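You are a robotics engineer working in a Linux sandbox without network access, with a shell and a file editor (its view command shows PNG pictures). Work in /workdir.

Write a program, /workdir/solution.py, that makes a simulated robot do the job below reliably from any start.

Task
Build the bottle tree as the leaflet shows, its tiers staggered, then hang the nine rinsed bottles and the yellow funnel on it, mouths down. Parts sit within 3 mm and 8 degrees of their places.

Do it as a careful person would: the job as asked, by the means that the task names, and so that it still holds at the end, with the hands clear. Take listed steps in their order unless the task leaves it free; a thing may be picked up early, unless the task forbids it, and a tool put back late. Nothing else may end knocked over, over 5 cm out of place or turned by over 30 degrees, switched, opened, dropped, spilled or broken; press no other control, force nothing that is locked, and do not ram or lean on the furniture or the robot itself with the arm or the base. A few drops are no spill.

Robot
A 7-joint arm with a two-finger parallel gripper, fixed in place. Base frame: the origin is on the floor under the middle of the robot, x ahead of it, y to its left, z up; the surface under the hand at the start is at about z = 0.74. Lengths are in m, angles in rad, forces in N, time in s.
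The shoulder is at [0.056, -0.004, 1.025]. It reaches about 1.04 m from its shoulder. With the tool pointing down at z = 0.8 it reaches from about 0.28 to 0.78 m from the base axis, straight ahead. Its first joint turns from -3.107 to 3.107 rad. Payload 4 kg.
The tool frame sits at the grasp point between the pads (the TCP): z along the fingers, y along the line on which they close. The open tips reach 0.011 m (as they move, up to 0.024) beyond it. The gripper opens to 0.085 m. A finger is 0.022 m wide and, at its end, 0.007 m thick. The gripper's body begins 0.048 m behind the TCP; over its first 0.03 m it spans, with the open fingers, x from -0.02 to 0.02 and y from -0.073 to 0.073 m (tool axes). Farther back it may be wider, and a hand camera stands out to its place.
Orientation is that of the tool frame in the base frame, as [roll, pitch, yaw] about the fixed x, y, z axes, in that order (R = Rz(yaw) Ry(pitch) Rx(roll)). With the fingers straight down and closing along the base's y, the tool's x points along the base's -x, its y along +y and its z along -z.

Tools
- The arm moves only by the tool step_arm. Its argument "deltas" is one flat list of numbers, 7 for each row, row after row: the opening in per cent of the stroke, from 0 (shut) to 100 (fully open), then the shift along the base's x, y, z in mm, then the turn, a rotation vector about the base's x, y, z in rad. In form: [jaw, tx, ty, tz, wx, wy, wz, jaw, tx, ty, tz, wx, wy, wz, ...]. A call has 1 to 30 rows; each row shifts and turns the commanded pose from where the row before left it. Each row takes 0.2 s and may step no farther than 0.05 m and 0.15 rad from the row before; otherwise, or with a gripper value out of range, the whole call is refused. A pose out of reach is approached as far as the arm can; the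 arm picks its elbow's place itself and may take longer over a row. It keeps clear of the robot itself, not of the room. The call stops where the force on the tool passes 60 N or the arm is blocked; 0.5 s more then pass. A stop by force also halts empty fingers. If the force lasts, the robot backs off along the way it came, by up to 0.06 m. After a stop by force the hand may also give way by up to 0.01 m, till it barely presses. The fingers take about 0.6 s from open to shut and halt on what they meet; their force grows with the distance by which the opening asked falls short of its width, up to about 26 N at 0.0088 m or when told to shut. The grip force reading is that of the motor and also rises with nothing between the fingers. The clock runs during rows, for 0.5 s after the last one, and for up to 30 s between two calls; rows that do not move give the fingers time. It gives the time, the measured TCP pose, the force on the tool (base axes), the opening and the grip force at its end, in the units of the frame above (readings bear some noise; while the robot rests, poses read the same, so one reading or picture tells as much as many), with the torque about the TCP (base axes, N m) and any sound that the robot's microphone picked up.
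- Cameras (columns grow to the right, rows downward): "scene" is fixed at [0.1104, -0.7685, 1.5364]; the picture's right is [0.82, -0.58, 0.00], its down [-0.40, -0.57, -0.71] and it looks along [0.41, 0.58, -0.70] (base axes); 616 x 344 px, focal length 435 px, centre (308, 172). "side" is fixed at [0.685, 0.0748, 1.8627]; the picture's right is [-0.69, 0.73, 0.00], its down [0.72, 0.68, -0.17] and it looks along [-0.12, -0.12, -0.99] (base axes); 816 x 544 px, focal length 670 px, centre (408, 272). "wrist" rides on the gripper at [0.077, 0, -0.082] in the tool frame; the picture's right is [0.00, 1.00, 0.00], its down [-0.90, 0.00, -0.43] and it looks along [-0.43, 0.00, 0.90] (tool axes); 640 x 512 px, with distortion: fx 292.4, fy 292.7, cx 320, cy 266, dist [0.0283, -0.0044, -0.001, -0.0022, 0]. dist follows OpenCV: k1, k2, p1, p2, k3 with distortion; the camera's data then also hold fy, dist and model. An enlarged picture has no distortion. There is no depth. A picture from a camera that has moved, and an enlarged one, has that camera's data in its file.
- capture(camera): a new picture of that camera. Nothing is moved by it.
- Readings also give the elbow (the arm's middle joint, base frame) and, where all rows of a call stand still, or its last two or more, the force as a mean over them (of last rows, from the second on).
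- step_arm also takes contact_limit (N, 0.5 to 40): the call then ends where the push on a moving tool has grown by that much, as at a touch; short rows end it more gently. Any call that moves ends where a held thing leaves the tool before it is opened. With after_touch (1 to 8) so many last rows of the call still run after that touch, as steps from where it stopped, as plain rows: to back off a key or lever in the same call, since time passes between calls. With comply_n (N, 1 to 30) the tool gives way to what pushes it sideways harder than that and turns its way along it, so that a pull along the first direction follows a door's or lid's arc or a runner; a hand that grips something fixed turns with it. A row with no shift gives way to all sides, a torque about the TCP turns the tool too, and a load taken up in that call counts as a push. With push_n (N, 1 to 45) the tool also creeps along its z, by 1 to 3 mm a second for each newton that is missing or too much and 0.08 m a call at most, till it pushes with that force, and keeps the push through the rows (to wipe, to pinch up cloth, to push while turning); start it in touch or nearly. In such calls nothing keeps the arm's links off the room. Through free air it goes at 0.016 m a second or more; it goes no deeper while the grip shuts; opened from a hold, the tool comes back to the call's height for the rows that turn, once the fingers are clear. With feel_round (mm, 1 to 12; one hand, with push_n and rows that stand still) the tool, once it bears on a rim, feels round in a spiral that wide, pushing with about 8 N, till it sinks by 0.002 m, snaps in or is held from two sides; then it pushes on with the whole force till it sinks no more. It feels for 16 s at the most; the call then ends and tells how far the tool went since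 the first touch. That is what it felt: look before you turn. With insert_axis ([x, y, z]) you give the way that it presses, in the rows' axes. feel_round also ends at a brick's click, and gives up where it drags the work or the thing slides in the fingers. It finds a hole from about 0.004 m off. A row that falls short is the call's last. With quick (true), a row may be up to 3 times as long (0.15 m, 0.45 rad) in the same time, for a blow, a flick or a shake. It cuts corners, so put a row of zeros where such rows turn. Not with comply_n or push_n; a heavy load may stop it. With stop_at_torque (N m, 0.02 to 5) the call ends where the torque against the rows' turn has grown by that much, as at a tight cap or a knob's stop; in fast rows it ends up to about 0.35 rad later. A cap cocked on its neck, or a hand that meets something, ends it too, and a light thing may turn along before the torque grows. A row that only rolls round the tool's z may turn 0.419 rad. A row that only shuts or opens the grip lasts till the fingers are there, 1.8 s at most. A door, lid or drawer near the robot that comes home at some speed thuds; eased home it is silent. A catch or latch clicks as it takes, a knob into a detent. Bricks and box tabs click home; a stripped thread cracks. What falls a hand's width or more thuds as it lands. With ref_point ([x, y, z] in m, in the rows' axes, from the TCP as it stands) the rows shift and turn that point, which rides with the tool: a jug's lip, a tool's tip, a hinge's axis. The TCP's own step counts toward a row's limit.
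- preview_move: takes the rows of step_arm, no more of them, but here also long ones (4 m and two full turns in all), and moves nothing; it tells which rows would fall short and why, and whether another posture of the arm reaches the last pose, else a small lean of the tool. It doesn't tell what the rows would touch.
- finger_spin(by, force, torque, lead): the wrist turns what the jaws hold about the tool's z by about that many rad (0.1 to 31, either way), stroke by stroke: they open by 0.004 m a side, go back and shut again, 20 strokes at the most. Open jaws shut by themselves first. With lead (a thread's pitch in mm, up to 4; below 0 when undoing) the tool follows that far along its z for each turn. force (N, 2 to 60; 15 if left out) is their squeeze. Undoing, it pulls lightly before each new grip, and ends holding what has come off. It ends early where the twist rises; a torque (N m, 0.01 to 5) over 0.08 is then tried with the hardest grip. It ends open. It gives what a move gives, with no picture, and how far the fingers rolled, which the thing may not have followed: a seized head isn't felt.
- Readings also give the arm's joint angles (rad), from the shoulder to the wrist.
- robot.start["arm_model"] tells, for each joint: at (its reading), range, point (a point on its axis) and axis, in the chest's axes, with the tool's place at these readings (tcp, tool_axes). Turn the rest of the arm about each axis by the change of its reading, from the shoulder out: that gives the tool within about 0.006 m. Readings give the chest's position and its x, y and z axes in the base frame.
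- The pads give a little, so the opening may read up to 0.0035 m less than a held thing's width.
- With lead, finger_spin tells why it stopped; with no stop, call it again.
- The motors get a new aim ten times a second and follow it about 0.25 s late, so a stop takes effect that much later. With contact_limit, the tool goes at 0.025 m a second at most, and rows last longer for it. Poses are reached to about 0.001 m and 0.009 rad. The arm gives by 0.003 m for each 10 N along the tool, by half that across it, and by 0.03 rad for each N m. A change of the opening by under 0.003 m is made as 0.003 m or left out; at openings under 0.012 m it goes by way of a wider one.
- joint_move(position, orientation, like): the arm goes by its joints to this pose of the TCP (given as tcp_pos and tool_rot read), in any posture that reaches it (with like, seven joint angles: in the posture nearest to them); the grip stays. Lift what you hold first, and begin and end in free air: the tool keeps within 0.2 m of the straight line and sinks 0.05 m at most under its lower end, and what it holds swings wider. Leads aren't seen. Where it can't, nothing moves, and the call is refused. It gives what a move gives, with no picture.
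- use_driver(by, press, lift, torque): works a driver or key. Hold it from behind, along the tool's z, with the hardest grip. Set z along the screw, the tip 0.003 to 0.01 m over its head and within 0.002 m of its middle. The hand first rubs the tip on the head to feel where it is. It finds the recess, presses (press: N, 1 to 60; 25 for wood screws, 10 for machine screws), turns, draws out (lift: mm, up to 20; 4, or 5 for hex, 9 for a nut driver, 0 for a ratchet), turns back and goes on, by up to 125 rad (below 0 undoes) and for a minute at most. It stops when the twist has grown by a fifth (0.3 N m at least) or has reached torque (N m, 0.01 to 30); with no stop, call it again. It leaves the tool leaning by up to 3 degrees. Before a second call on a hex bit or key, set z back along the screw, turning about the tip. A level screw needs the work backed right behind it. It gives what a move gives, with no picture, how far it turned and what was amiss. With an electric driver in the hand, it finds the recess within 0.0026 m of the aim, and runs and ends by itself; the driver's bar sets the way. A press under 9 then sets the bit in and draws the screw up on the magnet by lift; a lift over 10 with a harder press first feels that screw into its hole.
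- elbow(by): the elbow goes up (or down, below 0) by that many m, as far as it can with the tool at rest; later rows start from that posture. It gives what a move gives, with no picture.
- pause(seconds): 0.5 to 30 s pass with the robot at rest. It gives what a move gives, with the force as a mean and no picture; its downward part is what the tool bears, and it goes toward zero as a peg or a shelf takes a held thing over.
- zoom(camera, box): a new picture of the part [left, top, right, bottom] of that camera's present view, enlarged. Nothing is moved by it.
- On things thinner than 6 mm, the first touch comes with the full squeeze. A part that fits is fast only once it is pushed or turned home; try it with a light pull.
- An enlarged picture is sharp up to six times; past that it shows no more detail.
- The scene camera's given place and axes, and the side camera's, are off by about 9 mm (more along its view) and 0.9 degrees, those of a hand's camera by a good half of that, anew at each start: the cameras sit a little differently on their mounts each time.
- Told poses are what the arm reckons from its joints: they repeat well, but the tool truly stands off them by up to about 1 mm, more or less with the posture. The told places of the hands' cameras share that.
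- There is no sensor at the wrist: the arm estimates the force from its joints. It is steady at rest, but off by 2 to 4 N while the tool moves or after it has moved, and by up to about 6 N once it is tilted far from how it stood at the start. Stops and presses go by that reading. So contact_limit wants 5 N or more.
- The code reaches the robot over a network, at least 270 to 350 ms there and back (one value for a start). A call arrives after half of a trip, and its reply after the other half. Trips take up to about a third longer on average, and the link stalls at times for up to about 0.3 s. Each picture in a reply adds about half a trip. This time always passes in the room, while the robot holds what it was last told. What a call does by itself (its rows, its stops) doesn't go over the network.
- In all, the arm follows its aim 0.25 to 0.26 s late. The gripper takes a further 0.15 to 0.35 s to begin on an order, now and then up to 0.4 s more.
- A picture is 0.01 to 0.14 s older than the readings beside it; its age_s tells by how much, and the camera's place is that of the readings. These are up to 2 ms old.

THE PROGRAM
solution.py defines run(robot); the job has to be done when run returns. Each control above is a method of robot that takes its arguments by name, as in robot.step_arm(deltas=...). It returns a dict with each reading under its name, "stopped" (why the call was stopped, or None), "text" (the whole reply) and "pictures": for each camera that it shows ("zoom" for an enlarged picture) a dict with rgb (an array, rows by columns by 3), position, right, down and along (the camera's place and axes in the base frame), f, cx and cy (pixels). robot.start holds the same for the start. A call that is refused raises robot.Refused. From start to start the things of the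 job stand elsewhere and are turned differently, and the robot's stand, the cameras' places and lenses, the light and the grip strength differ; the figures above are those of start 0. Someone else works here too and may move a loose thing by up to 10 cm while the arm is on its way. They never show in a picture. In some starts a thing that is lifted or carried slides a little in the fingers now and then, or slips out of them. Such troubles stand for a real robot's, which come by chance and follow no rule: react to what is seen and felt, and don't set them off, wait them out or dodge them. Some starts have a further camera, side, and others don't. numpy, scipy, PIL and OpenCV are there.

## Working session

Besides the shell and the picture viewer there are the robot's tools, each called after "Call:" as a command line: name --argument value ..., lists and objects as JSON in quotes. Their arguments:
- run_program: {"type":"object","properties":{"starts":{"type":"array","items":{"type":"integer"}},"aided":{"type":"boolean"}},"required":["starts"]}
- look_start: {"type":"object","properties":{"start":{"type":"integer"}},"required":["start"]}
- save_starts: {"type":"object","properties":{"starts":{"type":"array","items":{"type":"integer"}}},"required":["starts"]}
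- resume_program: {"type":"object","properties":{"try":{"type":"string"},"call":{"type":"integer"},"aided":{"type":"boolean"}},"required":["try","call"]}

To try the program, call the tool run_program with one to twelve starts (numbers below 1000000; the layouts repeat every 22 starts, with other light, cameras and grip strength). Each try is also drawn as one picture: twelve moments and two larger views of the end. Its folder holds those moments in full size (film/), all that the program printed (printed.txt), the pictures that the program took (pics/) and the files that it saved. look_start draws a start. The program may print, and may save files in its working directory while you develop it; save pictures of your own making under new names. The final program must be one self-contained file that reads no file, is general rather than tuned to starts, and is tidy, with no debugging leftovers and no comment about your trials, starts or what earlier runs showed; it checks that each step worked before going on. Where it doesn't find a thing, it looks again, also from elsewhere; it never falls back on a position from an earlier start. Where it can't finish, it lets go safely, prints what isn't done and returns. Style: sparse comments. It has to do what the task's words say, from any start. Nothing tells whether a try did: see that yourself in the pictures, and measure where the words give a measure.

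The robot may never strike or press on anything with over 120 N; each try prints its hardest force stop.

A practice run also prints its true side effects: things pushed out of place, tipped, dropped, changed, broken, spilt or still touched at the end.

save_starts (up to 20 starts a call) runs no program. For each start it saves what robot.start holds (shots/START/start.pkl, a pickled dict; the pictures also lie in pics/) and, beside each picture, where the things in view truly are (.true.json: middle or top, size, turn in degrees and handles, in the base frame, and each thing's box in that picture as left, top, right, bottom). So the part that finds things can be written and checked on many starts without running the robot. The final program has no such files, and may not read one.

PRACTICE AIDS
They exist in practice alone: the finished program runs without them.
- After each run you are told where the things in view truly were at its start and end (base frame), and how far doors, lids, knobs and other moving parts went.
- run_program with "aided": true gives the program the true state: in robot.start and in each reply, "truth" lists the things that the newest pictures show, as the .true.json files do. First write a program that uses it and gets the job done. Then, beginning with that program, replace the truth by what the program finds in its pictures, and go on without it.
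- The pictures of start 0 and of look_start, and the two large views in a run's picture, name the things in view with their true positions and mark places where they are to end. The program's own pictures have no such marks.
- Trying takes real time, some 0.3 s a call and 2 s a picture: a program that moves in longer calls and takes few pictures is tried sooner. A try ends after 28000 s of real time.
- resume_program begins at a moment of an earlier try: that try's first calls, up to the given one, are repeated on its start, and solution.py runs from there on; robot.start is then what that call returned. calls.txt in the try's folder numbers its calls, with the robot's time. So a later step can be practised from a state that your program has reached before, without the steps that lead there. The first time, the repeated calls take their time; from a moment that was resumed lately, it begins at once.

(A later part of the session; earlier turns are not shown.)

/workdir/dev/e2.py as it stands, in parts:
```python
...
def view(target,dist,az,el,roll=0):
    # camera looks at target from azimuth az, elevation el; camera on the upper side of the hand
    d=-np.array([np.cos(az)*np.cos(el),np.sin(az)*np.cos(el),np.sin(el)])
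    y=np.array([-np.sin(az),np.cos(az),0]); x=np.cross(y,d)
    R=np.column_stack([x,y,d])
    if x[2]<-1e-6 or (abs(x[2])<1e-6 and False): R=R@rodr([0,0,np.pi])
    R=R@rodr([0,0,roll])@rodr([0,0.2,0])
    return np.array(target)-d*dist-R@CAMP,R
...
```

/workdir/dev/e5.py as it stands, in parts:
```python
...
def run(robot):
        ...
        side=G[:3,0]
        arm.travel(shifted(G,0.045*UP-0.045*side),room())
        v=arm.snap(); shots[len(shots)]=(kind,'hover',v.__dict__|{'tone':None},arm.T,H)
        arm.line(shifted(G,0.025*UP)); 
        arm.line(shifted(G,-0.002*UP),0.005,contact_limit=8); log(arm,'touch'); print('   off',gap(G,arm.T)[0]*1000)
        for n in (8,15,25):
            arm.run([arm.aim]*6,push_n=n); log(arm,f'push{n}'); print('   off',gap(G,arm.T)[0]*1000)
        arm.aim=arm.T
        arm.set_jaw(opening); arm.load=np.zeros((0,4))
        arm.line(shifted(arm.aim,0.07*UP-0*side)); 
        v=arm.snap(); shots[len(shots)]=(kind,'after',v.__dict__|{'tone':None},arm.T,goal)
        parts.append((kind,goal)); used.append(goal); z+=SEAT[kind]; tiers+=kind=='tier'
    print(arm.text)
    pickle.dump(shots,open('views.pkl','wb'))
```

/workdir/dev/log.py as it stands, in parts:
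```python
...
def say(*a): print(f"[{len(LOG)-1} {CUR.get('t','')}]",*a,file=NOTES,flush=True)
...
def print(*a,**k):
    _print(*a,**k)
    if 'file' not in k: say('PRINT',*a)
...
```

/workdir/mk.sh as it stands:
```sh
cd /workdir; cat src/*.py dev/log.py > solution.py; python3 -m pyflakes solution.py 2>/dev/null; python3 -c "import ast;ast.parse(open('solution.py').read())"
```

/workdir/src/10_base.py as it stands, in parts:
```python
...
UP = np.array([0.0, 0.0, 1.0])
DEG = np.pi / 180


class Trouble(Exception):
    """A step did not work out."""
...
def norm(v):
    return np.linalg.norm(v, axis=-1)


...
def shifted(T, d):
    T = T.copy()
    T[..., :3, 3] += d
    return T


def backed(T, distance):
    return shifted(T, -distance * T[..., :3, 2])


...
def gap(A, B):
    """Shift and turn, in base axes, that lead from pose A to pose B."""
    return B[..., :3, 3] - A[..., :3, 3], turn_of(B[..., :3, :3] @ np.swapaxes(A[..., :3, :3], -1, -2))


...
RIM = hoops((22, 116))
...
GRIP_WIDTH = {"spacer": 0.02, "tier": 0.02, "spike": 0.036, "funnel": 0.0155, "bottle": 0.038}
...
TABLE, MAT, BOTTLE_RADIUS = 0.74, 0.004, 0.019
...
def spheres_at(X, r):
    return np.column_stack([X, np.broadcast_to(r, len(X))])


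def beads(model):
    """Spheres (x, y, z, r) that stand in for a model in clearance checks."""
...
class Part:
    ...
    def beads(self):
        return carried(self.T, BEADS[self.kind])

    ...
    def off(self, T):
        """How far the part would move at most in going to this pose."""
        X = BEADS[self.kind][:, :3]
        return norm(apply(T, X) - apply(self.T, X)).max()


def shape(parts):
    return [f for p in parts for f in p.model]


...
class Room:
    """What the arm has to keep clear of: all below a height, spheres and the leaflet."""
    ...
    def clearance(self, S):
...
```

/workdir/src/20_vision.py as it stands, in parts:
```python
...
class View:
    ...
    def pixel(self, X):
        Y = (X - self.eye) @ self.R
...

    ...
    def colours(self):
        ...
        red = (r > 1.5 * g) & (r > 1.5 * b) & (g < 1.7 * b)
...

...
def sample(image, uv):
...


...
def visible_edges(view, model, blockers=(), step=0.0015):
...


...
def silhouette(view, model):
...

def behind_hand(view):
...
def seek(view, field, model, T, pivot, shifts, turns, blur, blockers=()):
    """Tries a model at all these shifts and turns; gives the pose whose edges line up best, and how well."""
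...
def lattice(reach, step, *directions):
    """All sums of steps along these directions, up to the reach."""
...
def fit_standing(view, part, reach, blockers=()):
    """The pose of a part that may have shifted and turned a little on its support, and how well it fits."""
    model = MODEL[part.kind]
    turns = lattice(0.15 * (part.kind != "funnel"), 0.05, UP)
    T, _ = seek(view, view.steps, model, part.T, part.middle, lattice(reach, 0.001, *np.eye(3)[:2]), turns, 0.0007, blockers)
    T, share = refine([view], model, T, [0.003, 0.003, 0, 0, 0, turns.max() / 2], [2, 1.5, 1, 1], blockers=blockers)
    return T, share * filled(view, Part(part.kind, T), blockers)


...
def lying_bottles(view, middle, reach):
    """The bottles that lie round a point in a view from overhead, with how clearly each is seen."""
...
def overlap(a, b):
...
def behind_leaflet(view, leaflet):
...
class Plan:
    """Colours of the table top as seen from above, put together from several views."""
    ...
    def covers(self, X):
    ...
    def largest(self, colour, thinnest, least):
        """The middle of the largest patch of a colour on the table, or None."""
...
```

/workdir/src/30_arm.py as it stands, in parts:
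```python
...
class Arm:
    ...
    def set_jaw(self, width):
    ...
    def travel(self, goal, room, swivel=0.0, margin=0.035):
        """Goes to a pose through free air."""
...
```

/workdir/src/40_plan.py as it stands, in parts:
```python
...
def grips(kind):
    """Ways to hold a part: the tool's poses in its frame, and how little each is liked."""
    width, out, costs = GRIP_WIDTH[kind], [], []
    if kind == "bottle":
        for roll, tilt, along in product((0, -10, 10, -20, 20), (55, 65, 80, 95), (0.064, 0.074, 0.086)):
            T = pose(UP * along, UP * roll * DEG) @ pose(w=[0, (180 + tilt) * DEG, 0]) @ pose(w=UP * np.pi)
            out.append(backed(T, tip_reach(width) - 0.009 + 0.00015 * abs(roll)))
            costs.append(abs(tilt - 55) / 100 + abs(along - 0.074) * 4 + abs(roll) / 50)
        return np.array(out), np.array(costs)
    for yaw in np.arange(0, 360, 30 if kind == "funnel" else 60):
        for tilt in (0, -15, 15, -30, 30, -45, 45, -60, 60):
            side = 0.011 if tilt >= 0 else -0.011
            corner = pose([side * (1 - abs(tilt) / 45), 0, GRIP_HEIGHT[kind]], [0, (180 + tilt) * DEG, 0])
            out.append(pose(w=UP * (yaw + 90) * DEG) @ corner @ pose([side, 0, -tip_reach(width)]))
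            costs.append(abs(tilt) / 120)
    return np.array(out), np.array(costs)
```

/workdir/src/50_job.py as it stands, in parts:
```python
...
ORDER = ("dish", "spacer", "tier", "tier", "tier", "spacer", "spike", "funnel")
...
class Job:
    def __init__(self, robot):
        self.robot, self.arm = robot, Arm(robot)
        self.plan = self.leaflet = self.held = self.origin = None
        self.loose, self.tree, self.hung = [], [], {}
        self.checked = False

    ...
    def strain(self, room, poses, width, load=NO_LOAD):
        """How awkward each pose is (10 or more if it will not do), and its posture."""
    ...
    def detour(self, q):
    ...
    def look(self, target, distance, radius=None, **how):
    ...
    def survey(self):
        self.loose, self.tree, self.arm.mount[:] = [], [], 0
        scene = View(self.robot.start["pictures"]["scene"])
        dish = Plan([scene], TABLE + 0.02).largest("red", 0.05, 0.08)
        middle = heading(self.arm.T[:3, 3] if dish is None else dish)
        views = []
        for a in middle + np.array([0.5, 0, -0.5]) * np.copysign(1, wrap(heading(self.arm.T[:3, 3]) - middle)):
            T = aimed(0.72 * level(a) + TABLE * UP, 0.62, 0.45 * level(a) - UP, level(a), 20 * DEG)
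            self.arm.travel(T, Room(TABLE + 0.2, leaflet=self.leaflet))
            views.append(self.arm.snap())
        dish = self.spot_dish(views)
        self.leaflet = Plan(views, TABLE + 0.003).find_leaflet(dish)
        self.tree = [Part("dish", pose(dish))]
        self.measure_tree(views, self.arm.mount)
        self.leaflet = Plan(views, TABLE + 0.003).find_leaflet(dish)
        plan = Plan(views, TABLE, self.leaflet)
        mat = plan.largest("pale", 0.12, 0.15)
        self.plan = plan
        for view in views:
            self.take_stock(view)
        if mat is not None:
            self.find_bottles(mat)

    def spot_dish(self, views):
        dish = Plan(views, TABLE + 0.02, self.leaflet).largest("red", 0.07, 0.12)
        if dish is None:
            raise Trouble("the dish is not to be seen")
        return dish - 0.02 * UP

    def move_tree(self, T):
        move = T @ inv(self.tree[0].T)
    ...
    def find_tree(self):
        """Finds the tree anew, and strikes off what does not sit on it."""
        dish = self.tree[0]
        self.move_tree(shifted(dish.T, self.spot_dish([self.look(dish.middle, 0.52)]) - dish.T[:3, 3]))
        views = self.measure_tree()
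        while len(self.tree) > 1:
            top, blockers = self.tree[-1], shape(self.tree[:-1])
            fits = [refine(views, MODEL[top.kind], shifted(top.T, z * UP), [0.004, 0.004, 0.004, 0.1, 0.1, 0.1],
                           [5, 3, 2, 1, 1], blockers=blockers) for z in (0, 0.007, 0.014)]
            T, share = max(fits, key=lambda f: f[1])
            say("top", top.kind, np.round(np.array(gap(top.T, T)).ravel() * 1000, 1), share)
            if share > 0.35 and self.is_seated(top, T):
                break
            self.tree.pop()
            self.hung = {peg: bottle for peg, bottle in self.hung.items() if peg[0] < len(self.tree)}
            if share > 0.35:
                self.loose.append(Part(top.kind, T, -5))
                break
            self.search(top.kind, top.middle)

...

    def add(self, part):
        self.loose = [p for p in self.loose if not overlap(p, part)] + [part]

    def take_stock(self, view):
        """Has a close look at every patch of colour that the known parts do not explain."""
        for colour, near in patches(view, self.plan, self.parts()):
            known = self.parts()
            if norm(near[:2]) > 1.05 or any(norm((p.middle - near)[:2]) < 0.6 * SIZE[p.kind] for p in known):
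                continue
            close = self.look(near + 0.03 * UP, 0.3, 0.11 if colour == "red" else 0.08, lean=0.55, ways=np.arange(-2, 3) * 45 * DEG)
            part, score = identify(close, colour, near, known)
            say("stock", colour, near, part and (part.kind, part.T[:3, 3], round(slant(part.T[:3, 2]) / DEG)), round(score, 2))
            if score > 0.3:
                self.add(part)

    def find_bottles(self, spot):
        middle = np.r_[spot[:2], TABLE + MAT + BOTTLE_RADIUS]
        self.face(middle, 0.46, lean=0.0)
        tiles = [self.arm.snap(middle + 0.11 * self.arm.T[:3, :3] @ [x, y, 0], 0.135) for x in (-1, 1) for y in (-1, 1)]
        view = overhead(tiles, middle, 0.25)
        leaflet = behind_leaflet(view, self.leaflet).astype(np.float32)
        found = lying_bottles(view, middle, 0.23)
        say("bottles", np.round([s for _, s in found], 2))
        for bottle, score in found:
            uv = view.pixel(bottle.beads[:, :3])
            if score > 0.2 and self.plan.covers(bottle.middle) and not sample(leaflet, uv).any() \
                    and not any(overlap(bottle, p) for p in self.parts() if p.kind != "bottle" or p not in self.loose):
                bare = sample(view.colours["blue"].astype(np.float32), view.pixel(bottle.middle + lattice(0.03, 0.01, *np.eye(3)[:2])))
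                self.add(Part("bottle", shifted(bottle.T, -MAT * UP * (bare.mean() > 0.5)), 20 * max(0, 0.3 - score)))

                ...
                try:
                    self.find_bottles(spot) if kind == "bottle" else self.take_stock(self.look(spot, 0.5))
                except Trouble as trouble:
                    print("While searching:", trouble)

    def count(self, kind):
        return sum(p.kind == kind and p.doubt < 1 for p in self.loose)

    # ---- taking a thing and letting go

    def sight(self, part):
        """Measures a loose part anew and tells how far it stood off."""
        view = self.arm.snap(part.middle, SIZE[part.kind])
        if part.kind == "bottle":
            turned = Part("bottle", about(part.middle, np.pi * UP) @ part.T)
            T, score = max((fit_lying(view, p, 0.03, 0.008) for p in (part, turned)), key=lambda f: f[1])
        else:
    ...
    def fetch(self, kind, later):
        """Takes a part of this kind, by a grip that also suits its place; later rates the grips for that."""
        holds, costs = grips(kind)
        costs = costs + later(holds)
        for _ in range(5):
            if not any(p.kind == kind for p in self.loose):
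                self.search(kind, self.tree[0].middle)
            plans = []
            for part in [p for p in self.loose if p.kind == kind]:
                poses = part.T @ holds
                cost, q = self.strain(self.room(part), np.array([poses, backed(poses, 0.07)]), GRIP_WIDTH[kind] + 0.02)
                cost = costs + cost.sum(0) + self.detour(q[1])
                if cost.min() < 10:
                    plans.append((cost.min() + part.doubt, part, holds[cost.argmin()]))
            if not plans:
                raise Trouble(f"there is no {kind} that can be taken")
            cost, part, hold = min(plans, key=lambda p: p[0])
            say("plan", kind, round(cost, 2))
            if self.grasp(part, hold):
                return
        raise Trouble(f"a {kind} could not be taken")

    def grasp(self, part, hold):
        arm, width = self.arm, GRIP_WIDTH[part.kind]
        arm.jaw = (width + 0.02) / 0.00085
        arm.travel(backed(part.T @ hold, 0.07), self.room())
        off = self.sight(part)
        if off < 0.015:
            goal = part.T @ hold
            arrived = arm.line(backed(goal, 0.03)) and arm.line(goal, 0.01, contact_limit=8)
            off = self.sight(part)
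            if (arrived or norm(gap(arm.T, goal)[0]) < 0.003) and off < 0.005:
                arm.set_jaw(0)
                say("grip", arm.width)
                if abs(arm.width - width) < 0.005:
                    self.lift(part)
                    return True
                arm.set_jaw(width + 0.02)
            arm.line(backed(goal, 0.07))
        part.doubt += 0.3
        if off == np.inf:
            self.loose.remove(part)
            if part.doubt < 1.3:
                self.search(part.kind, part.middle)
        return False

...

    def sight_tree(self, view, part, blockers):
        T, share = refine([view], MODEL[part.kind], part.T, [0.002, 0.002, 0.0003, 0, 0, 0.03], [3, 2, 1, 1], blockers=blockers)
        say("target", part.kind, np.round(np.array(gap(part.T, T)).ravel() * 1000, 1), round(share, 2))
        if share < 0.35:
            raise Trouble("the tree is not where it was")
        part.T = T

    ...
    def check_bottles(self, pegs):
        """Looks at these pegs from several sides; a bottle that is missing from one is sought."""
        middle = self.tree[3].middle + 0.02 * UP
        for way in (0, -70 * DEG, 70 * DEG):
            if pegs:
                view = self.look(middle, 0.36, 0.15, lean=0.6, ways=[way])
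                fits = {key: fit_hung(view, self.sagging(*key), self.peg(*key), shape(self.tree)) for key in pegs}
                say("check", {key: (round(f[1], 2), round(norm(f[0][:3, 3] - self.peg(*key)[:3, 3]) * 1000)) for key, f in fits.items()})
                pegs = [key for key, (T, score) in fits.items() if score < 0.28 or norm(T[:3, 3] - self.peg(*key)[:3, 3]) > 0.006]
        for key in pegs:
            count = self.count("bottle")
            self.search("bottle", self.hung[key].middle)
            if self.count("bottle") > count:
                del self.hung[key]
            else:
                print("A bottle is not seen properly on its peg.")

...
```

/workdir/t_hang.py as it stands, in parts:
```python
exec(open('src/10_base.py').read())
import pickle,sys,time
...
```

View /workdir/start0/pics/000_scene.png

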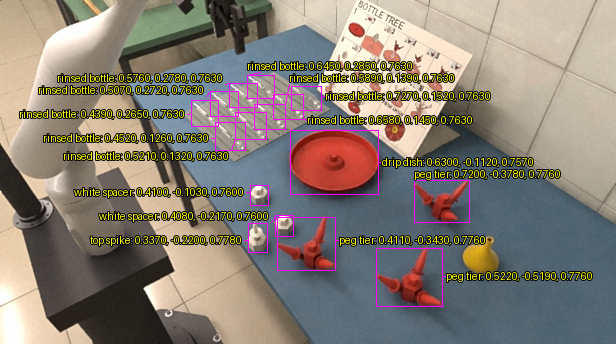

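```bash
cd /workdir; python3 - <<'E'
import re
p='src/50_job.py'; s=open(p).read()
def rep(a,b,n=1):
    global s
    assert s.count(a)>=1,a
    s=s.replace(a,b) if n==0 else s.replace(a,b,n)
rep('''        self.loose, self.tree, self.hung = [], [], {}
''','''        self.loose, self.tree, self.hung, self.missed = [], [], {}, []
''')
rep('''        dish = self.spot_dish(views)
''','''        dish = Plan(views, TABLE + 0.02).largest("red", 0.07, 0.12)
        if dish is None:
            raise Trouble("the dish is not to be seen")
        dish = dish - 0.02 * UP
''')
rep('''    def spot_dish(self, views):
        dish = Plan(views, TABLE + 0.02, self.leaflet).largest("red", 0.07, 0.12)
        if dish is None:
            raise Trouble("the dish is not to be seen")
        return dish - 0.02 * UP

''','')
rep('''        self.move_tree(shifted(dish.T, self.spot_dish([self.look(dish.middle, 0.52)]) - dish.T[:3, 3]))
''','''        view = self.look(dish.middle, 0.52)
        T, score = seek(view, view.steps, RIM, dish.T, dish.middle, lattice(0.15, 0.003, *FLAT), [0 * UP], 0.0015)
        say("rim", np.round(gap(dish.T, T)[0] * 1000), round(score, 2))
        self.move_tree(T)
''')
rep('''    def add(self, part):
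        self.loose = [p for p in self.loose if not overlap(p, part)] + [part]
''','''    def add(self, part):
        """Notes a loose part. Of more than there can be, the most doubtful go."""
        part.doubt += sum(p.kind == part.kind and p.off(part.T) < 0.01 for p in self.missed)
        loose = [part] + [p for p in self.loose if not overlap(p, part)]
        spare = sorted((p for p in loose if p.kind == part.kind), key=lambda p: p.doubt)[self.needed(part.kind):]
        self.loose = [p for p in loose if p not in spare]

    def needed(self, kind):
        return 9 - len(self.hung) if kind == "bottle" else ORDER[len(self.tree):].count(kind)

    def lacks(self, kind):
        return sum(p.kind == kind and p.doubt < 1 for p in self.loose) < self.needed(kind)
''')
rep('''            if score > 0.3:
                self.add(part)
''','''            if score > 0.4:
                part.doubt = max(0, 0.7 - score)
                self.add(part)
''')
a=s.index("        leaflet = behind_leaflet(view, self.leaflet).astype(np.float32)"); b=s.index("    # ---- taking a thing")
s=s[:a]+'''        others = shape(self.parts(*(p for p in self.loose if p.kind == "bottle")))
        covered = behind_leaflet(view, self.leaflet) | behind_hand(view) | silhouette(view, others) | ~view.rgb.any(-1)
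        covered, cloth = covered.astype(np.float32), view.colours["blue"].astype(np.float32)

        def in_sight(bottle):
            X = bottle.beads[:, :3]
            return np.abs(X - middle).max() < 0.23 and not sample(covered, view.pixel(X)).any()

        self.loose = [p for p in self.loose if p.kind != "bottle" or not in_sight(p)]
        found = lying_bottles(view, middle, 0.23)
        say("bottles", [(round(s, 2), in_sight(b)) for b, s in found])
        for bottle, score in found:
            if score > 0.2 and in_sight(bottle) and self.plan.covers(bottle.middle):
                off_mat = sample(cloth, view.pixel(bottle.middle + lattice(0.03, 0.01, *FLAT))).mean() > 0.5
                self.add(Part("bottle", shifted(bottle.T, -MAT * UP * off_mat), (0.24 / score) ** 8))

    def search(self, kind, hint):
        """Looks for the parts of this kind that are missing: round the hint, then all over the table."""
        spots = self.plan.X[::80, ::80][self.plan.top[::80, ::80]]
        spots = spots[(norm(spots[:, :2]) < 0.9) & (Room(0, [], self.leaflet).clearance(spheres_at(spots, 0)[:, None]) > 0.06)]
        seen = np.full((1, 3), 9.0)
        for spot in [np.r_[hint[:2], TABLE], *spots[np.argsort(norm(spots - hint))]]:
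            if self.lacks(kind) and norm(seen - spot).min() > 0.12:
                seen = np.vstack([seen, spot])
                try:
                    self.find_bottles(spot) if kind == "bottle" else self.take_stock(self.look(spot, 0.5))
                except Trouble as trouble:
                    print("While searching:", trouble)

'''+s[b:]
a=s.index("        for _ in range(5):\n            if not any(p.kind == kind"); b=s.index("        off = self.sight(part)\n        if off < 0.015")
s=s[:a]+'''        for _ in range(5):
            if not any(p.kind == kind and p.doubt < 1 for p in self.loose):
                self.search(kind, self.tree[0].middle)
            plans, parts = [], [p for p in self.loose if p.kind == kind]
            for part, tight in product(parts, (False, True)):
                room = self.room(*parts) if tight and kind == "bottle" else self.room(part)
                poses, opening = part.T @ holds, GRIP_WIDTH[kind] + (0.008 if tight else 0.02)
                cost, q = self.strain(room, np.array([poses, backed(poses, 0.07)]), opening)
                cost = costs + cost.sum(0) + self.detour(q[1])
                if cost.min() < 10:
                    plans.append((cost.min() + part.doubt + 3 * tight, part, holds[cost.argmin()], opening))
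            if not plans:
                self.loose = [p for p in self.loose if p not in parts]
                continue
            say("plan", kind, round(min(p[0] for p in plans), 2))
            if self.grasp(*min(plans, key=lambda p: p[0])[1:]):
                return
        raise Trouble(f"no {kind} could be taken")

    def grasp(self, part, hold, opening):
        arm = self.arm
        arm.jaw = opening / 0.00085
        arm.travel(backed(part.T @ hold, 0.07), self.room())
'''+s[b:]
rep('''                if abs(arm.width - width) < 0.005:''','''                if abs(arm.width - GRIP_WIDTH[part.kind]) < 0.005:''')
rep('''                arm.set_jaw(width + 0.02)
''','''                arm.set_jaw(opening)
''')
rep('''            self.loose.remove(part)
            if part.doubt < 1.3:
                self.search(part.kind, part.middle)
''','''            self.loose.remove(part)
            self.missed.append(part)
            self.search(part.kind, part.middle)
''')
rep('''    def sight_tree(self, view, part, blockers):
''','''    def sight_tree(self, view, part, blockers):
        if len(visible_edges(view, part.model, blockers)[0]) < 40:
            say("target unseen")
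            return
''')
rep('''            count = self.count("bottle")
            self.search("bottle", self.hung[key].middle)
            if self.count("bottle") > count:
                del self.hung[key]
            else:
''','''            bottle = self.hung.pop(key)
            self.search("bottle", bottle.middle)
            if self.lacks("bottle"):
                self.hung[key] = bottle
''')
open(p,'w').write(s)
p='src/10_base.py'; s=open(p).read()
rep('''DEG = np.pi / 180
''','''FLAT = np.eye(3)[:2]
DEG = np.pi / 180
''')
open(p,'w').write(s)
p='src/20_vision.py'; s=open(p).read()
rep("*np.eye(3)[:2]","*FLAT",0)
open(p,'w').write(s)
p='src/40_plan.py'; s=open(p).read()
rep('''            costs.append(abs(tilt - 55) / 100 + abs(along - 0.074) * 4 + abs(roll) / 50)
''','''            blind = tilt + 1250 * along > 185
            costs.append(abs(tilt - 55) / 100 + abs(along - 0.074) * 4 + abs(roll) / 50 + blind)
''')
open(p,'w').write(s)
E
sh mk.sh; grep -n "count(" src/*.py; sed -n '/def check_bottles/,/the whole of it/p' src/50_job.py
```

```text
src/20_vision.py:413:        sizes = np.bincount(labels.ravel()) * self.CELL ** 2
src/20_vision.py:426:        sizes = np.bincount(labels.ravel())[1:] * self.CELL ** 2
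src/50_job.py:141:        return 9 - len(self.hung) if kind == "bottle" else ORDER[len(self.tree):].count(kind)
    def check_bottles(self, pegs):
        """Looks at these pegs from several sides; a bottle that is missing from one is sought."""
        middle = self.tree[3].middle + 0.02 * UP
        for way in (0, -70 * DEG, 70 * DEG):
            if pegs:
                view = self.look(middle, 0.36, 0.15, lean=0.6, ways=[way])
                fits = {key: fit_hung(view, self.sagging(*key), self.peg(*key), shape(self.tree)) for key in pegs}
                say("check", {key: (round(f[1], 2), round(norm(f[0][:3, 3] - self.peg(*key)[:3, 3]) * 1000)) for key, f in fits.items()})
                pegs = [key for key, (T, score) in fits.items() if score < 0.28 or norm(T[:3, 3] - self.peg(*key)[:3, 3]) > 0.006]
        for key in pegs:
            bottle = self.hung.pop(key)
            self.search("bottle", bottle.middle)
            if self.lacks("bottle"):
                self.hung[key] = bottle
                print("A bottle is not seen properly on its peg.")

    # ---- the whole of it
```

Call:
run_program --starts '[1,7,12,13,14,15,16,17]' --aided true

```text
start 1: the program ran to its end; ended at 703 s after 324 calls; force stops 0; side effects: none; picture: runs/013_start1/film.png
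truly, at the start (base frame, m): drip dish middle [0.648, -0.289, 0.757], turned 90.0 degrees; white spacer middle [0.489, -0.218, 0.76], turned -134.0 degrees; peg tier middle [0.398, -0.507, 0.776], turned -92.0 degrees; rinsed bottle middle [0.42, -0.018, 0.763], turned -171.0 degrees; rinsed bottle middle [0.396, 0.12, 0.763], turned -171.0 degrees; rinsed bottle middle [0.488, -0.006, 0.763], turned -171.0 degrees; peg tier middle [0.468, -0.712, 0.776], turned 116.0 degrees; rinsed bottle middle [0.463, 0.132, 0.763], turned -171.0 degrees; rinsed bottle middle [0.556, 0.006, 0.763], turned -171.0 degrees; rinsed bottle middle [0.531, 0.144, 0.763], turned -171.0 degrees; peg tier middle [0.56, -0.532, 0.776], turned -79.0 degrees; rinsed bottle middle [0.624, 0.018, 0.763], turned -171.0 degrees; rinsed bottle middle [0.599, 0.156, 0.763], turned -171.0 degrees; rinsed bottle middle [0.692, 0.03, 0.763], turned -171.0 degrees; white spacer middle [0.382, -0.219, 0.76], turned 74.0 degrees; top spike middle [0.378, -0.337, 0.778], turned -158.0 degrees
truly, at the end (base frame, m): drip dish middle [0.648, -0.289, 0.757], turned 90.0 degrees; white spacer middle [0.648, -0.289, 0.778], turned -151.0 degrees; peg tier middle [0.647, -0.306, 0.818], turned -92.0 degrees; rinsed bottle middle [0.582, -0.248, 0.851], turned -75.0 degrees; rinsed bottle middle [0.714, -0.332, 0.898], turned 10.0 degrees; rinsed bottle middle [0.645, -0.367, 0.851], turned 17.0 degrees; peg tier middle [0.634, -0.279, 0.912], turned 148.0 degrees; rinsed bottle middle [0.578, -0.324, 0.898], turned -63.0 degrees; rinsed bottle middle [0.718, -0.252, 0.851], turned -62.0 degrees; rinsed bottle middle [0.652, -0.212, 0.9], turned 70.0 degrees; peg tier middle [0.663, -0.298, 0.865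], turned -33.0 degrees; rinsed bottle middle [0.646, -0.366, 0.946], turned -25.0 degrees; rinsed bottle middle [0.717, -0.252, 0.945], turned 28.0 degrees; rinsed bottle middle [0.584, -0.245, 0.946], turned -76.0 degrees; white spacer middle [0.648, -0.289, 0.943], turned -32.0 degrees; top spike middle [0.649, -0.289, 0.985], turned -32.0 degrees
Trying again: the arm did not rise
The tree is built; the nine bottles and the funnel hang on it.
time None cpu 64

start 7: the program ran to its end; ended at 741 s after 353 calls; force stops 0; side effects: none; picture: runs/013_start7/film.png
truly, at the start (base frame, m): drip dish middle [0.631, -0.161, 0.757], turned -99.0 degrees; white spacer middle [0.452, -0.065, 0.76], turned -29.0 degrees; peg tier middle [0.483, -0.434, 0.776], turned -124.0 degrees; rinsed bottle middle [0.486, 0.13, 0.763], turned 176.0 degrees; rinsed bottle middle [0.495, 0.27, 0.763], turned 176.0 degrees; rinsed bottle middle [0.554, 0.126, 0.763], turned 176.0 degrees; peg tier middle [0.505, -0.636, 0.776], turned -106.0 degrees; rinsed bottle middle [0.563, 0.266, 0.763], turned 176.0 degrees; rinsed bottle middle [0.623, 0.122, 0.763], turned 176.0 degrees; rinsed bottle middle [0.632, 0.261, 0.763], turned 176.0 degrees; peg tier middle [0.66, -0.418, 0.776], turned -104.0 degrees; rinsed bottle middle [0.692, 0.117, 0.763], turned 176.0 degrees; rinsed bottle middle [0.701, 0.257, 0.763], turned 176.0 degrees; rinsed bottle middle [0.761, 0.113, 0.763], turned 176.0 degrees; white spacer middle [0.427, -0.137, 0.76], turned 178.0 degrees; top spike middle [0.444, -0.217, 0.778], turned 136.0 degrees
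truly, at the end (base frame, m): drip dish middle [0.631, -0.161, 0.757], turned -99.0 degrees; white spacer middle [0.631, -0.161, 0.778], turned -38.0 degrees; peg tier middle [0.629, -0.178, 0.818], turned -96.0 degrees; rinsed bottle middle [0.623, -0.239, 0.851], turned 41.0 degrees; rinsed bottle middle [0.702, -0.129, 0.851], turned -66.0 degrees; rinsed bottle middle [0.693, -0.209, 0.898], turned 33.0 degrees; peg tier middle [0.628, -0.178, 0.912], turned -100.0 degrees; rinsed bottle middle [0.617, -0.237, 0.946], turned -28.0 degrees; rinsed bottle middle [0.569, -0.116, 0.852], turned -66.0 degrees; rinsed bottle middle [0.572, -0.111, 0.946], turned 75.0 degrees; peg tier middle [0.644, -0.172, 0.865], turned -38.0 degrees; rinsed bottle middle [0.643, -0.084, 0.899], turned 38.0 degrees; rinsed bottle middle [0.704, -0.134, 0.945], turned 64.0 degrees; rinsed bottle middle [0.558, -0.191, 0.898], turned -87.0 degrees; white spacer middle [0.631, -0.161, 0.943], turned -160.0 degrees; top spike middle [0.63, -0.161, 0.985], turned 140.0 degrees
Trying again: the tree is not where it was
Trying again: the tree is not where it was
The tree is built; the nine bottles and the funnel hang on it.
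time None cpu 83

start 12: the program ran to its end; ended at 557 s after 287 calls; force stops 0; side effects: none; picture: runs/013_start12/film.png
truly, at the start (base frame, m): drip dish middle [0.617, -0.119, 0.757], turned 85.0 degrees; white spacer middle [0.443, -0.113, 0.76], turned 22.0 degrees; peg tier middle [0.481, -0.371, 0.776], turned 101.0 degrees; rinsed bottle middle [0.381, 0.101, 0.763], turned -177.0 degrees; rinsed bottle middle [0.371, 0.241, 0.763], turned -177.0 degrees; rinsed bottle middle [0.45, 0.106, 0.763], turned -177.0 degrees; peg tier middle [0.449, -0.644, 0.776], turned -60.0 degrees; rinsed bottle middle [0.44, 0.246, 0.763], turned -177.0 degrees; rinsed bottle middle [0.518, 0.111, 0.763], turned -177.0 degrees; rinsed bottle middle [0.509, 0.251, 0.763], turned -177.0 degrees; peg tier middle [0.665, -0.375, 0.776], turned 89.0 degrees; rinsed bottle middle [0.587, 0.116, 0.763], turned -177.0 degrees; rinsed bottle middle [0.578, 0.255, 0.763], turned -177.0 degrees; rinsed bottle middle [0.656, 0.121, 0.763], turned -177.0 degrees; white spacer middle [0.356, -0.166, 0.76], turned 58.0 degrees; top spike middle [0.341, -0.251, 0.778], turned -35.0 degrees
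truly, at the end (base frame, m): drip dish middle [0.617, -0.119, 0.757], turned 86.0 degrees; white spacer middle [0.617, -0.119, 0.778], turned 25.0 degrees; peg tier middle [0.603, -0.109, 0.818], turned 145.0 degrees; rinsed bottle middle [0.688, -0.086, 0.851], turned -65.0 degrees; rinsed bottle middle [0.681, -0.164, 0.898], turned 35.0 degrees; rinsed bottle middle [0.553, -0.074, 0.851], turned -105.0 degrees; peg tier middle [0.633, -0.111, 0.912], turned 25.0 degrees; rinsed bottle middle [0.688, -0.085, 0.945], turned 25.0 degrees; rinsed bottle middle [0.61, -0.197, 0.851], turned 41.0 degrees; rinsed bottle middle [0.547, -0.152, 0.898], turned -84.0 degrees; peg tier middle [0.619, -0.101, 0.865], turned 85.0 degrees; rinsed bottle middle [0.61, -0.197, 0.945], turned -25.0 degrees; rinsed bottle middle [0.624, -0.042, 0.9], turned 66.0 degrees; rinsed bottle middle [0.554, -0.074, 0.946], turned 158.0 degrees; white spacer middle [0.617, -0.118, 0.943], turned 85.0 degrees; top spike middle [0.618, -0.118, 0.985], turned 25.0 degrees
The tree is built; the nine bottles and the funnel hang on it.
time None cpu 44

start 13: the program ran to its end; ended at 582 s after 301 calls; force stops 0; side effects: none; picture: runs/013_start13/film.png
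truly, at the start (base frame, m): drip dish middle [0.62, -0.159, 0.757], turned 14.0 degrees; white spacer middle [0.438, -0.011, 0.76], turned 154.0 degrees; peg tier middle [0.427, -0.426, 0.776], turned -158.0 degrees; rinsed bottle middle [0.474, 0.13, 0.763], turned -179.0 degrees; rinsed bottle middle [0.47, 0.27, 0.763], turned -179.0 degrees; rinsed bottle middle [0.543, 0.132, 0.763], turned -179.0 degrees; peg tier middle [0.518, -0.614, 0.776], turned -150.0 degrees; rinsed bottle middle [0.539, 0.272, 0.763], turned -179.0 degrees; rinsed bottle middle [0.612, 0.134, 0.763], turned -179.0 degrees; rinsed bottle middle [0.608, 0.274, 0.763], turned -179.0 degrees; peg tier middle [0.747, -0.405, 0.776], turned 17.0 degrees; rinsed bottle middle [0.681, 0.136, 0.763], turned -179.0 degrees; rinsed bottle middle [0.677, 0.276, 0.763], turned -179.0 degrees; rinsed bottle middle [0.749, 0.138, 0.763], turned -179.0 degrees; white spacer middle [0.426, -0.115, 0.76], turned -145.0 degrees; top spike middle [0.437, -0.297, 0.778], turned 24.0 degrees
truly, at the end (base frame, m): drip dish middle [0.619, -0.159, 0.757], turned 14.0 degrees; white spacer middle [0.62, -0.158, 0.943], turned -167.0 degrees; peg tier middle [0.603, -0.163, 0.818], turned -165.0 degrees; rinsed bottle middle [0.675, -0.214, 0.851], turned 45.0 degrees; rinsed bottle middle [0.695, -0.141, 0.899], turned -55.0 degrees; rinsed bottle middle [0.64, -0.083, 0.851], turned -35.0 degrees; peg tier middle [0.603, -0.162, 0.912], turned -167.0 degrees; rinsed bottle middle [0.566, -0.102, 0.898], turned 90.0 degrees; rinsed bottle middle [0.544, -0.179, 0.851], turned 86.0 degrees; rinsed bottle middle [0.672, -0.215, 0.947], turned 10.0 degrees; peg tier middle [0.637, -0.155, 0.865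], turned 14.0 degrees; rinsed bottle middle [0.598, -0.234, 0.898], turned 3.0 degrees; rinsed bottle middle [0.644, -0.084, 0.945], turned 29.0 degrees; rinsed bottle middle [0.543, -0.174, 0.945], turned -79.0 degrees; white spacer middle [0.619, -0.159, 0.778], turned -165.0 degrees; top spike middle [0.62, -0.158, 0.985], turned 72.0 degrees
The tree is built; the nine bottles and the funnel hang on it.
time None cpu 42

start 14: the program ran to its end; ended at 2362 s after 936 calls; force stops 0; side effects: none; picture: runs/013_start14/film.png
truly, at the start (base frame, m): drip dish middle [0.671, -0.106, 0.757], turned -88.0 degrees; white spacer middle [0.448, -0.173, 0.76], turned 108.0 degrees; peg tier middle [0.566, -0.381, 0.776], turned -88.0 degrees; rinsed bottle middle [0.458, 0.168, 0.763], turned -179.0 degrees; rinsed bottle middle [0.454, 0.308, 0.763], turned -179.0 degrees; rinsed bottle middle [0.527, 0.17, 0.763], turned -179.0 degrees; peg tier middle [0.532, -0.584, 0.776], turned -21.0 degrees; rinsed bottle middle [0.523, 0.31, 0.763], turned -179.0 degrees; rinsed bottle middle [0.596, 0.172, 0.763], turned -179.0 degrees; rinsed bottle middle [0.592, 0.312, 0.763], turned -179.0 degrees; peg tier middle [0.79, -0.341, 0.776], turned 180.0 degrees; rinsed bottle middle [0.665, 0.174, 0.763], turned -179.0 degrees; rinsed bottle middle [0.661, 0.314, 0.763], turned -179.0 degrees; rinsed bottle middle [0.734, 0.176, 0.763], turned -179.0 degrees; white spacer middle [0.484, -0.08, 0.76], turned 106.0 degrees; top spike middle [0.406, -0.014, 0.778], turned 91.0 degrees
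truly, at the end (base frame, m): drip dish middle [0.671, -0.107, 0.757], turned -89.0 degrees; white spacer middle [0.793, -0.253, 0.805], turned -16.0 degrees; peg tier middle [0.664, -0.229, 0.777], turned -102.0 degrees; rinsed bottle middle [0.737, -0.169, 0.78], turned -61.0 degrees; rinsed bottle middle [0.791, -0.268, 0.759], turned 68.0 degrees; rinsed bottle middle [0.674, -0.237, 0.866], turned -88.0 degrees; peg tier middle [0.712, -0.239, 0.788], turned 0.0 degrees; rinsed bottle middle [0.689, -0.316, 0.832], turned -76.0 degrees; rinsed bottle middle [0.687, -0.29, 0.762], turned 31.0 degrees; rinsed bottle middle [0.797, -0.318, 0.773], turned 60.0 degrees; peg tier middle [0.762, -0.252, 0.825], turned -33.0 degrees; rinsed bottle middle [0.756, -0.204, 0.859], turned 94.0 degrees; rinsed bottle middle [0.627, 0.054, 0.76], turned 158.0 degrees; rinsed bottle middle [0.801, -0.185, 0.777], turned 137.0 degrees; white spacer middle [0.636, -0.158, 0.764], turned 147.0 degrees; top spike middle [0.836, -0.257, 0.798], turned -12.0 degrees
Trying again: a bottle does not go on its peg
Trying again: the tree is not where it was
Trying again: the tree did not stay where it was
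Trying again: the tree did not stay where it was
Trying again: the tree did not stay where it was
Trying again: no spike could be taken
Not done: spike, funnel, 1 bottles
time 2361.4 cpu 554

start 15: the program ran to its end; ended at 794 s after 390 calls; force stops 0; side effects: none; picture: runs/013_start15/film.png
truly, at the start (base frame, m): drip dish middle [0.63, -0.1, 0.757], turned -60.0 degrees; white spacer middle [0.417, 0.03, 0.76], turned -58.0 degrees; peg tier middle [0.492, -0.369, 0.776], turned 24.0 degrees; rinsed bottle middle [0.432, 0.173, 0.763], turned 174.0 degrees; rinsed bottle middle [0.444, 0.312, 0.763], turned 174.0 degrees; rinsed bottle middle [0.501, 0.166, 0.763], turned 174.0 degrees; peg tier middle [0.596, -0.615, 0.776], turned -107.0 degrees; rinsed bottle middle [0.513, 0.306, 0.763], turned 174.0 degrees; rinsed bottle middle [0.569, 0.16, 0.763], turned 174.0 degrees; rinsed bottle middle [0.582, 0.3, 0.763], turned 174.0 degrees; peg tier middle [0.723, -0.37, 0.776], turned 116.0 degrees; rinsed bottle middle [0.638, 0.154, 0.763], turned 174.0 degrees; rinsed bottle middle [0.651, 0.293, 0.763], turned 174.0 degrees; rinsed bottle middle [0.707, 0.148, 0.763], turned 174.0 degrees; white spacer middle [0.428, -0.112, 0.76], turned -14.0 degrees; top spike middle [0.41, -0.179, 0.778], turned -72.0 degrees
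truly, at the end (base frame, m): drip dish middle [0.63, -0.1, 0.757], turned -60.0 degrees; white spacer middle [0.629, -0.099, 0.943], turned -123.0 degrees; peg tier middle [0.639, -0.085, 0.818], turned 58.0 degrees; rinsed bottle middle [0.666, -0.169, 0.851], turned 27.0 degrees; rinsed bottle middle [0.708, -0.1, 0.898], turned -44.0 degrees; rinsed bottle middle [0.552, -0.096, 0.851], turned -93.0 degrees; peg tier middle [0.638, -0.114, 0.912], turned -63.0 degrees; rinsed bottle middle [0.552, -0.094, 0.946], turned -74.0 degrees; rinsed bottle middle [0.671, -0.033, 0.851], turned -51.0 degrees; rinsed bottle middle [0.672, -0.035, 0.947], turned 32.0 degrees; peg tier middle [0.622, -0.084, 0.865], turned 118.0 degrees; rinsed bottle middle [0.59, -0.165, 0.9], turned 40.0 degrees; rinsed bottle middle [0.665, -0.167, 0.946], turned -10.0 degrees; rinsed bottle middle [0.593, -0.03, 0.898], turned 118.0 degrees; white spacer middle [0.63, -0.1, 0.778], turned -61.0 degrees; top spike middle [0.629, -0.099, 0.985], turned -63.0 degrees
Trying again: the tree did not stay where it was
!! call 74 stopped in row 3: the held thing left the tool; the commande ['time_s: 155.2', 'tcp_pos: [0.4277, -0.112, 0.8408]', 'width: 0.0']
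Trying again: stopped in row 3: the held thing left the tool; the commanded pose is now the measured one
!! call 138 stopped in row 6: the held thing left the tool; the commande ['time_s: 278.5', 'tcp_pos: [0.6984, -0.3007, 0.9713]', 'width: 0.0']
Trying again: stopped in row 6: the held thing left the tool; the commanded pose is now the measured one
The tree is built; the nine bottles and the funnel hang on it.
time None cpu 61

start 16: the program ran to its end; ended at 609 s after 294 calls; force stops 0; side effects: none; picture: runs/013_start16/film.png
truly, at the start (base frame, m): drip dish middle [0.512, -0.114, 0.757], turned -116.0 degrees; white spacer middle [0.312, -0.035, 0.76], turned -143.0 degrees; peg tier middle [0.372, -0.351, 0.776], turned -83.0 degrees; rinsed bottle middle [0.367, 0.219, 0.763], turned 164.0 degrees; rinsed bottle middle [0.406, 0.353, 0.763], turned 164.0 degrees; rinsed bottle middle [0.433, 0.2, 0.763], turned 164.0 degrees; peg tier middle [0.443, -0.571, 0.776], turned 93.0 degrees; rinsed bottle middle [0.472, 0.334, 0.763], turned 164.0 degrees; rinsed bottle middle [0.5, 0.181, 0.763], turned 164.0 degrees; rinsed bottle middle [0.538, 0.315, 0.763], turned 164.0 degrees; peg tier middle [0.567, -0.379, 0.776], turned -94.0 degrees; rinsed bottle middle [0.566, 0.162, 0.763], turned 164.0 degrees; rinsed bottle middle [0.605, 0.296, 0.763], turned 164.0 degrees; rinsed bottle middle [0.632, 0.142, 0.763], turned 164.0 degrees; white spacer middle [0.307, -0.203, 0.76], turned -75.0 degrees; top spike middle [0.391, -0.467, 0.778], turned -108.0 degrees
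truly, at the end (base frame, m): drip dish middle [0.512, -0.114, 0.757], turned -116.0 degrees; white spacer middle [0.511, -0.113, 0.943], turned -115.0 degrees; peg tier middle [0.504, -0.129, 0.865], turned -117.0 degrees; rinsed bottle middle [0.433, -0.117, 0.851], turned 93.0 degrees; rinsed bottle middle [0.469, -0.048, 0.898], turned 80.0 degrees; rinsed bottle middle [0.548, -0.044, 0.851], turned -47.0 degrees; peg tier middle [0.519, -0.098, 0.912], turned 66.0 degrees; rinsed bottle middle [0.544, -0.042, 0.945], turned 66.0 degrees; rinsed bottle middle [0.553, -0.18, 0.851], turned 31.0 degrees; rinsed bottle middle [0.434, -0.121, 0.945], turned -131.0 degrees; peg tier middle [0.521, -0.128, 0.818], turned -58.0 degrees; rinsed bottle middle [0.59, -0.109, 0.898], turned 47.0 degrees; rinsed bottle middle [0.556, -0.176, 0.947], turned 1.0 degrees; rinsed bottle middle [0.477, -0.184, 0.898], turned 20.0 degrees; white spacer middle [0.512, -0.114, 0.778], turned -57.0 degrees; top spike middle [0.511, -0.113, 0.985], turned -55.0 degrees
The tree is built; the nine bottles and the funnel hang on it.
time None cpu 43

start 17: the program ran to its end; ended at 609 s after 301 calls; force stops 0; side effects: none; picture: runs/013_start17/film.png
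truly, at the start (base frame, m): drip dish middle [0.49, 0.305, 0.757], turned -127.0 degrees; white spacer middle [0.328, 0.218, 0.76], turned 91.0 degrees; peg tier middle [0.583, 0.026, 0.776], turned 105.0 degrees; rinsed bottle middle [0.242, 0.399, 0.763], turned -132.0 degrees; rinsed bottle middle [0.137, 0.492, 0.763], turned -132.0 degrees; rinsed bottle middle [0.288, 0.451, 0.763], turned -132.0 degrees; peg tier middle [0.777, 0.093, 0.776], turned 137.0 degrees; rinsed bottle middle [0.183, 0.544, 0.763], turned -132.0 degrees; rinsed bottle middle [0.333, 0.502, 0.763], turned -132.0 degrees; rinsed bottle middle [0.229, 0.595, 0.763], turned -132.0 degrees; peg tier middle [0.672, 0.171, 0.776], turned -46.0 degrees; rinsed bottle middle [0.379, 0.554, 0.763], turned -132.0 degrees; rinsed bottle middle [0.275, 0.647, 0.763], turned -132.0 degrees; rinsed bottle middle [0.425, 0.605, 0.763], turned -132.0 degrees; white spacer middle [0.375, 0.175, 0.76], turned 139.0 degrees; top spike middle [0.45, 0.075, 0.778], turned 19.0 degrees
truly, at the end (base frame, m): drip dish middle [0.49, 0.305, 0.757], turned -127.0 degrees; white spacer middle [0.489, 0.304, 0.943], turned 113.0 degrees; peg tier middle [0.473, 0.306, 0.865], turned 173.0 degrees; rinsed bottle middle [0.444, 0.241, 0.851], turned 144.0 degrees; rinsed bottle middle [0.568, 0.295, 0.851], turned 83.0 degrees; rinsed bottle middle [0.458, 0.376, 0.851], turned 5.0 degrees; peg tier middle [0.483, 0.32, 0.912], turned 113.0 degrees; rinsed bottle middle [0.459, 0.376, 0.945], turned 113.0 degrees; rinsed bottle middle [0.537, 0.367, 0.898], turned 97.0 degrees; rinsed bottle middle [0.566, 0.295, 0.947], turned 50.0 degrees; peg tier middle [0.507, 0.302, 0.818], turned -6.0 degrees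; rinsed bottle middle [0.521, 0.232, 0.898], turned 70.0 degrees; rinsed bottle middle [0.445, 0.242, 0.947], turned -46.0 degrees; rinsed bottle middle [0.413, 0.313, 0.899], turned 162.0 degrees; white spacer middle [0.49, 0.304, 0.778], turned 173.0 degrees; top spike middle [0.489, 0.304, 0.985], turned 53.0 degrees
The tree is built; the nine bottles and the funnel hang on it.
time None cpu 46
```

```bash
cd /workdir; grep -n "" runs/013_start14/notes.txt | sed -n '105,150p' | cut -c1-260
```

```text
105:[70 None] sight bottle 0.6 0.5
106:[70 403.9] grip 0.0372
107:[70 405.3] hang 3 1 roll 255 cost 0.01
108:[71 None] target tier [-1.7 -0.4 -0.1  0.   0.   4.3] 0.91
109:[72 None] held bottle [-0.   0.3 -0.5  0.   0.   0. ] 0.53
110:[72 419.9] on 5.8 [ 1.  -1.7  0.1] 
111:[73 None] hung -0.5 0.51
112:[73 None] plan bottle 0.78
113:[74 None] sight bottle 1.7 0.37
114:[75 None] sight bottle 0.0 0.41
115:[75 442.0] grip 0.0364
116:[75 443.4] hang 4 0 roll 180 cost 0.02
117:[76 None] target tier [ 0.6  0.3  0.  -0.  -0.  10.4] 0.98
118:[77 None] held bottle [ 0.5 -0.2  0.5  4.2 -0.  -9.1] 0.49
119:[77 452.8] on 2.9 [-1.5  0.9  0.5] 
120:[78 None] hung 0.5 0.41
121:[78 None] plan bottle 0.72
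122:[79 None] sight bottle 2.8 0.42
123:[80 None] sight bottle 0.4 0.43
124:[80 467.7] grip 0.0376
125:[80 469.1] hang 4 2 roll 300 cost 0.0
126:[81 None] target unseen
127:[82 None] held bottle [  0.5   0.    4.1  -0.  -50.    0. ] 0.46
128:[82 483.8] on 2.7 [-0.3  0.   0.7] 
129:[83 None] hung 0.5 0.42
130:[83 None] plan bottle 0.93
131:[84 None] sight bottle 3.5 0.41
132:[85 None] sight bottle 0.4 0.45
133:[85 504.6] grip 0.0364
134:[85 506.0] hang 4 1 roll 120 cost 0.02
135:[86 None] target unseen
136:[87 None] held bottle [-1.5  0.3  2.   0.  -0.   0. ] 0.48
137:[87 521.6] on 48.6 [-2.6  2.9  2.2] stopped in row 5: the force on the tool changed by
138:[88 None] target unseen
139:[89 None] held bottle [ -1.2   0.2   2.6  -1.7 -20.    9.9] 0.49
140:[89 527.5] on 48.0 [-2.8  0.9  2.5] stopped in row 4: the force on the tool changed by
141:[90 None] target tier [ 0.6  0.2  0.   0.   0.  -6.1] 0.45
142:[91 None] held bottle [ 0.5 -1.5 -1.   2.   0.  -9.8] 0.45
143:[91 533.4] on 45.1 [-1.4  1.   0.3] stopped in row 5: the force on the tool changed by
144:[91 534.9] PRINT Trying again: a bottle does not go on its peg
145:[92 None] rim [0. 0. 0.] 0.59
146:[98 None] tree [0.32 0.31 0.32 0.42 0.44 0.38] [ 0.6731 -0.1057  0.7405] 19.013704224924666 [-4.9472 -0.5626  8.7997 -2.5807 -6.0847  6.6737]
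147:[98 None] top spike [ -0.2  -0.6   1.7 -11.8  -0.9  48. ] 0.3913913913913914
148:[98 None] plan bottle 1.02
149:[99 None] sight bottle 1.7 0.44
150:[100 None] sight bottle 0.0 0.46
```

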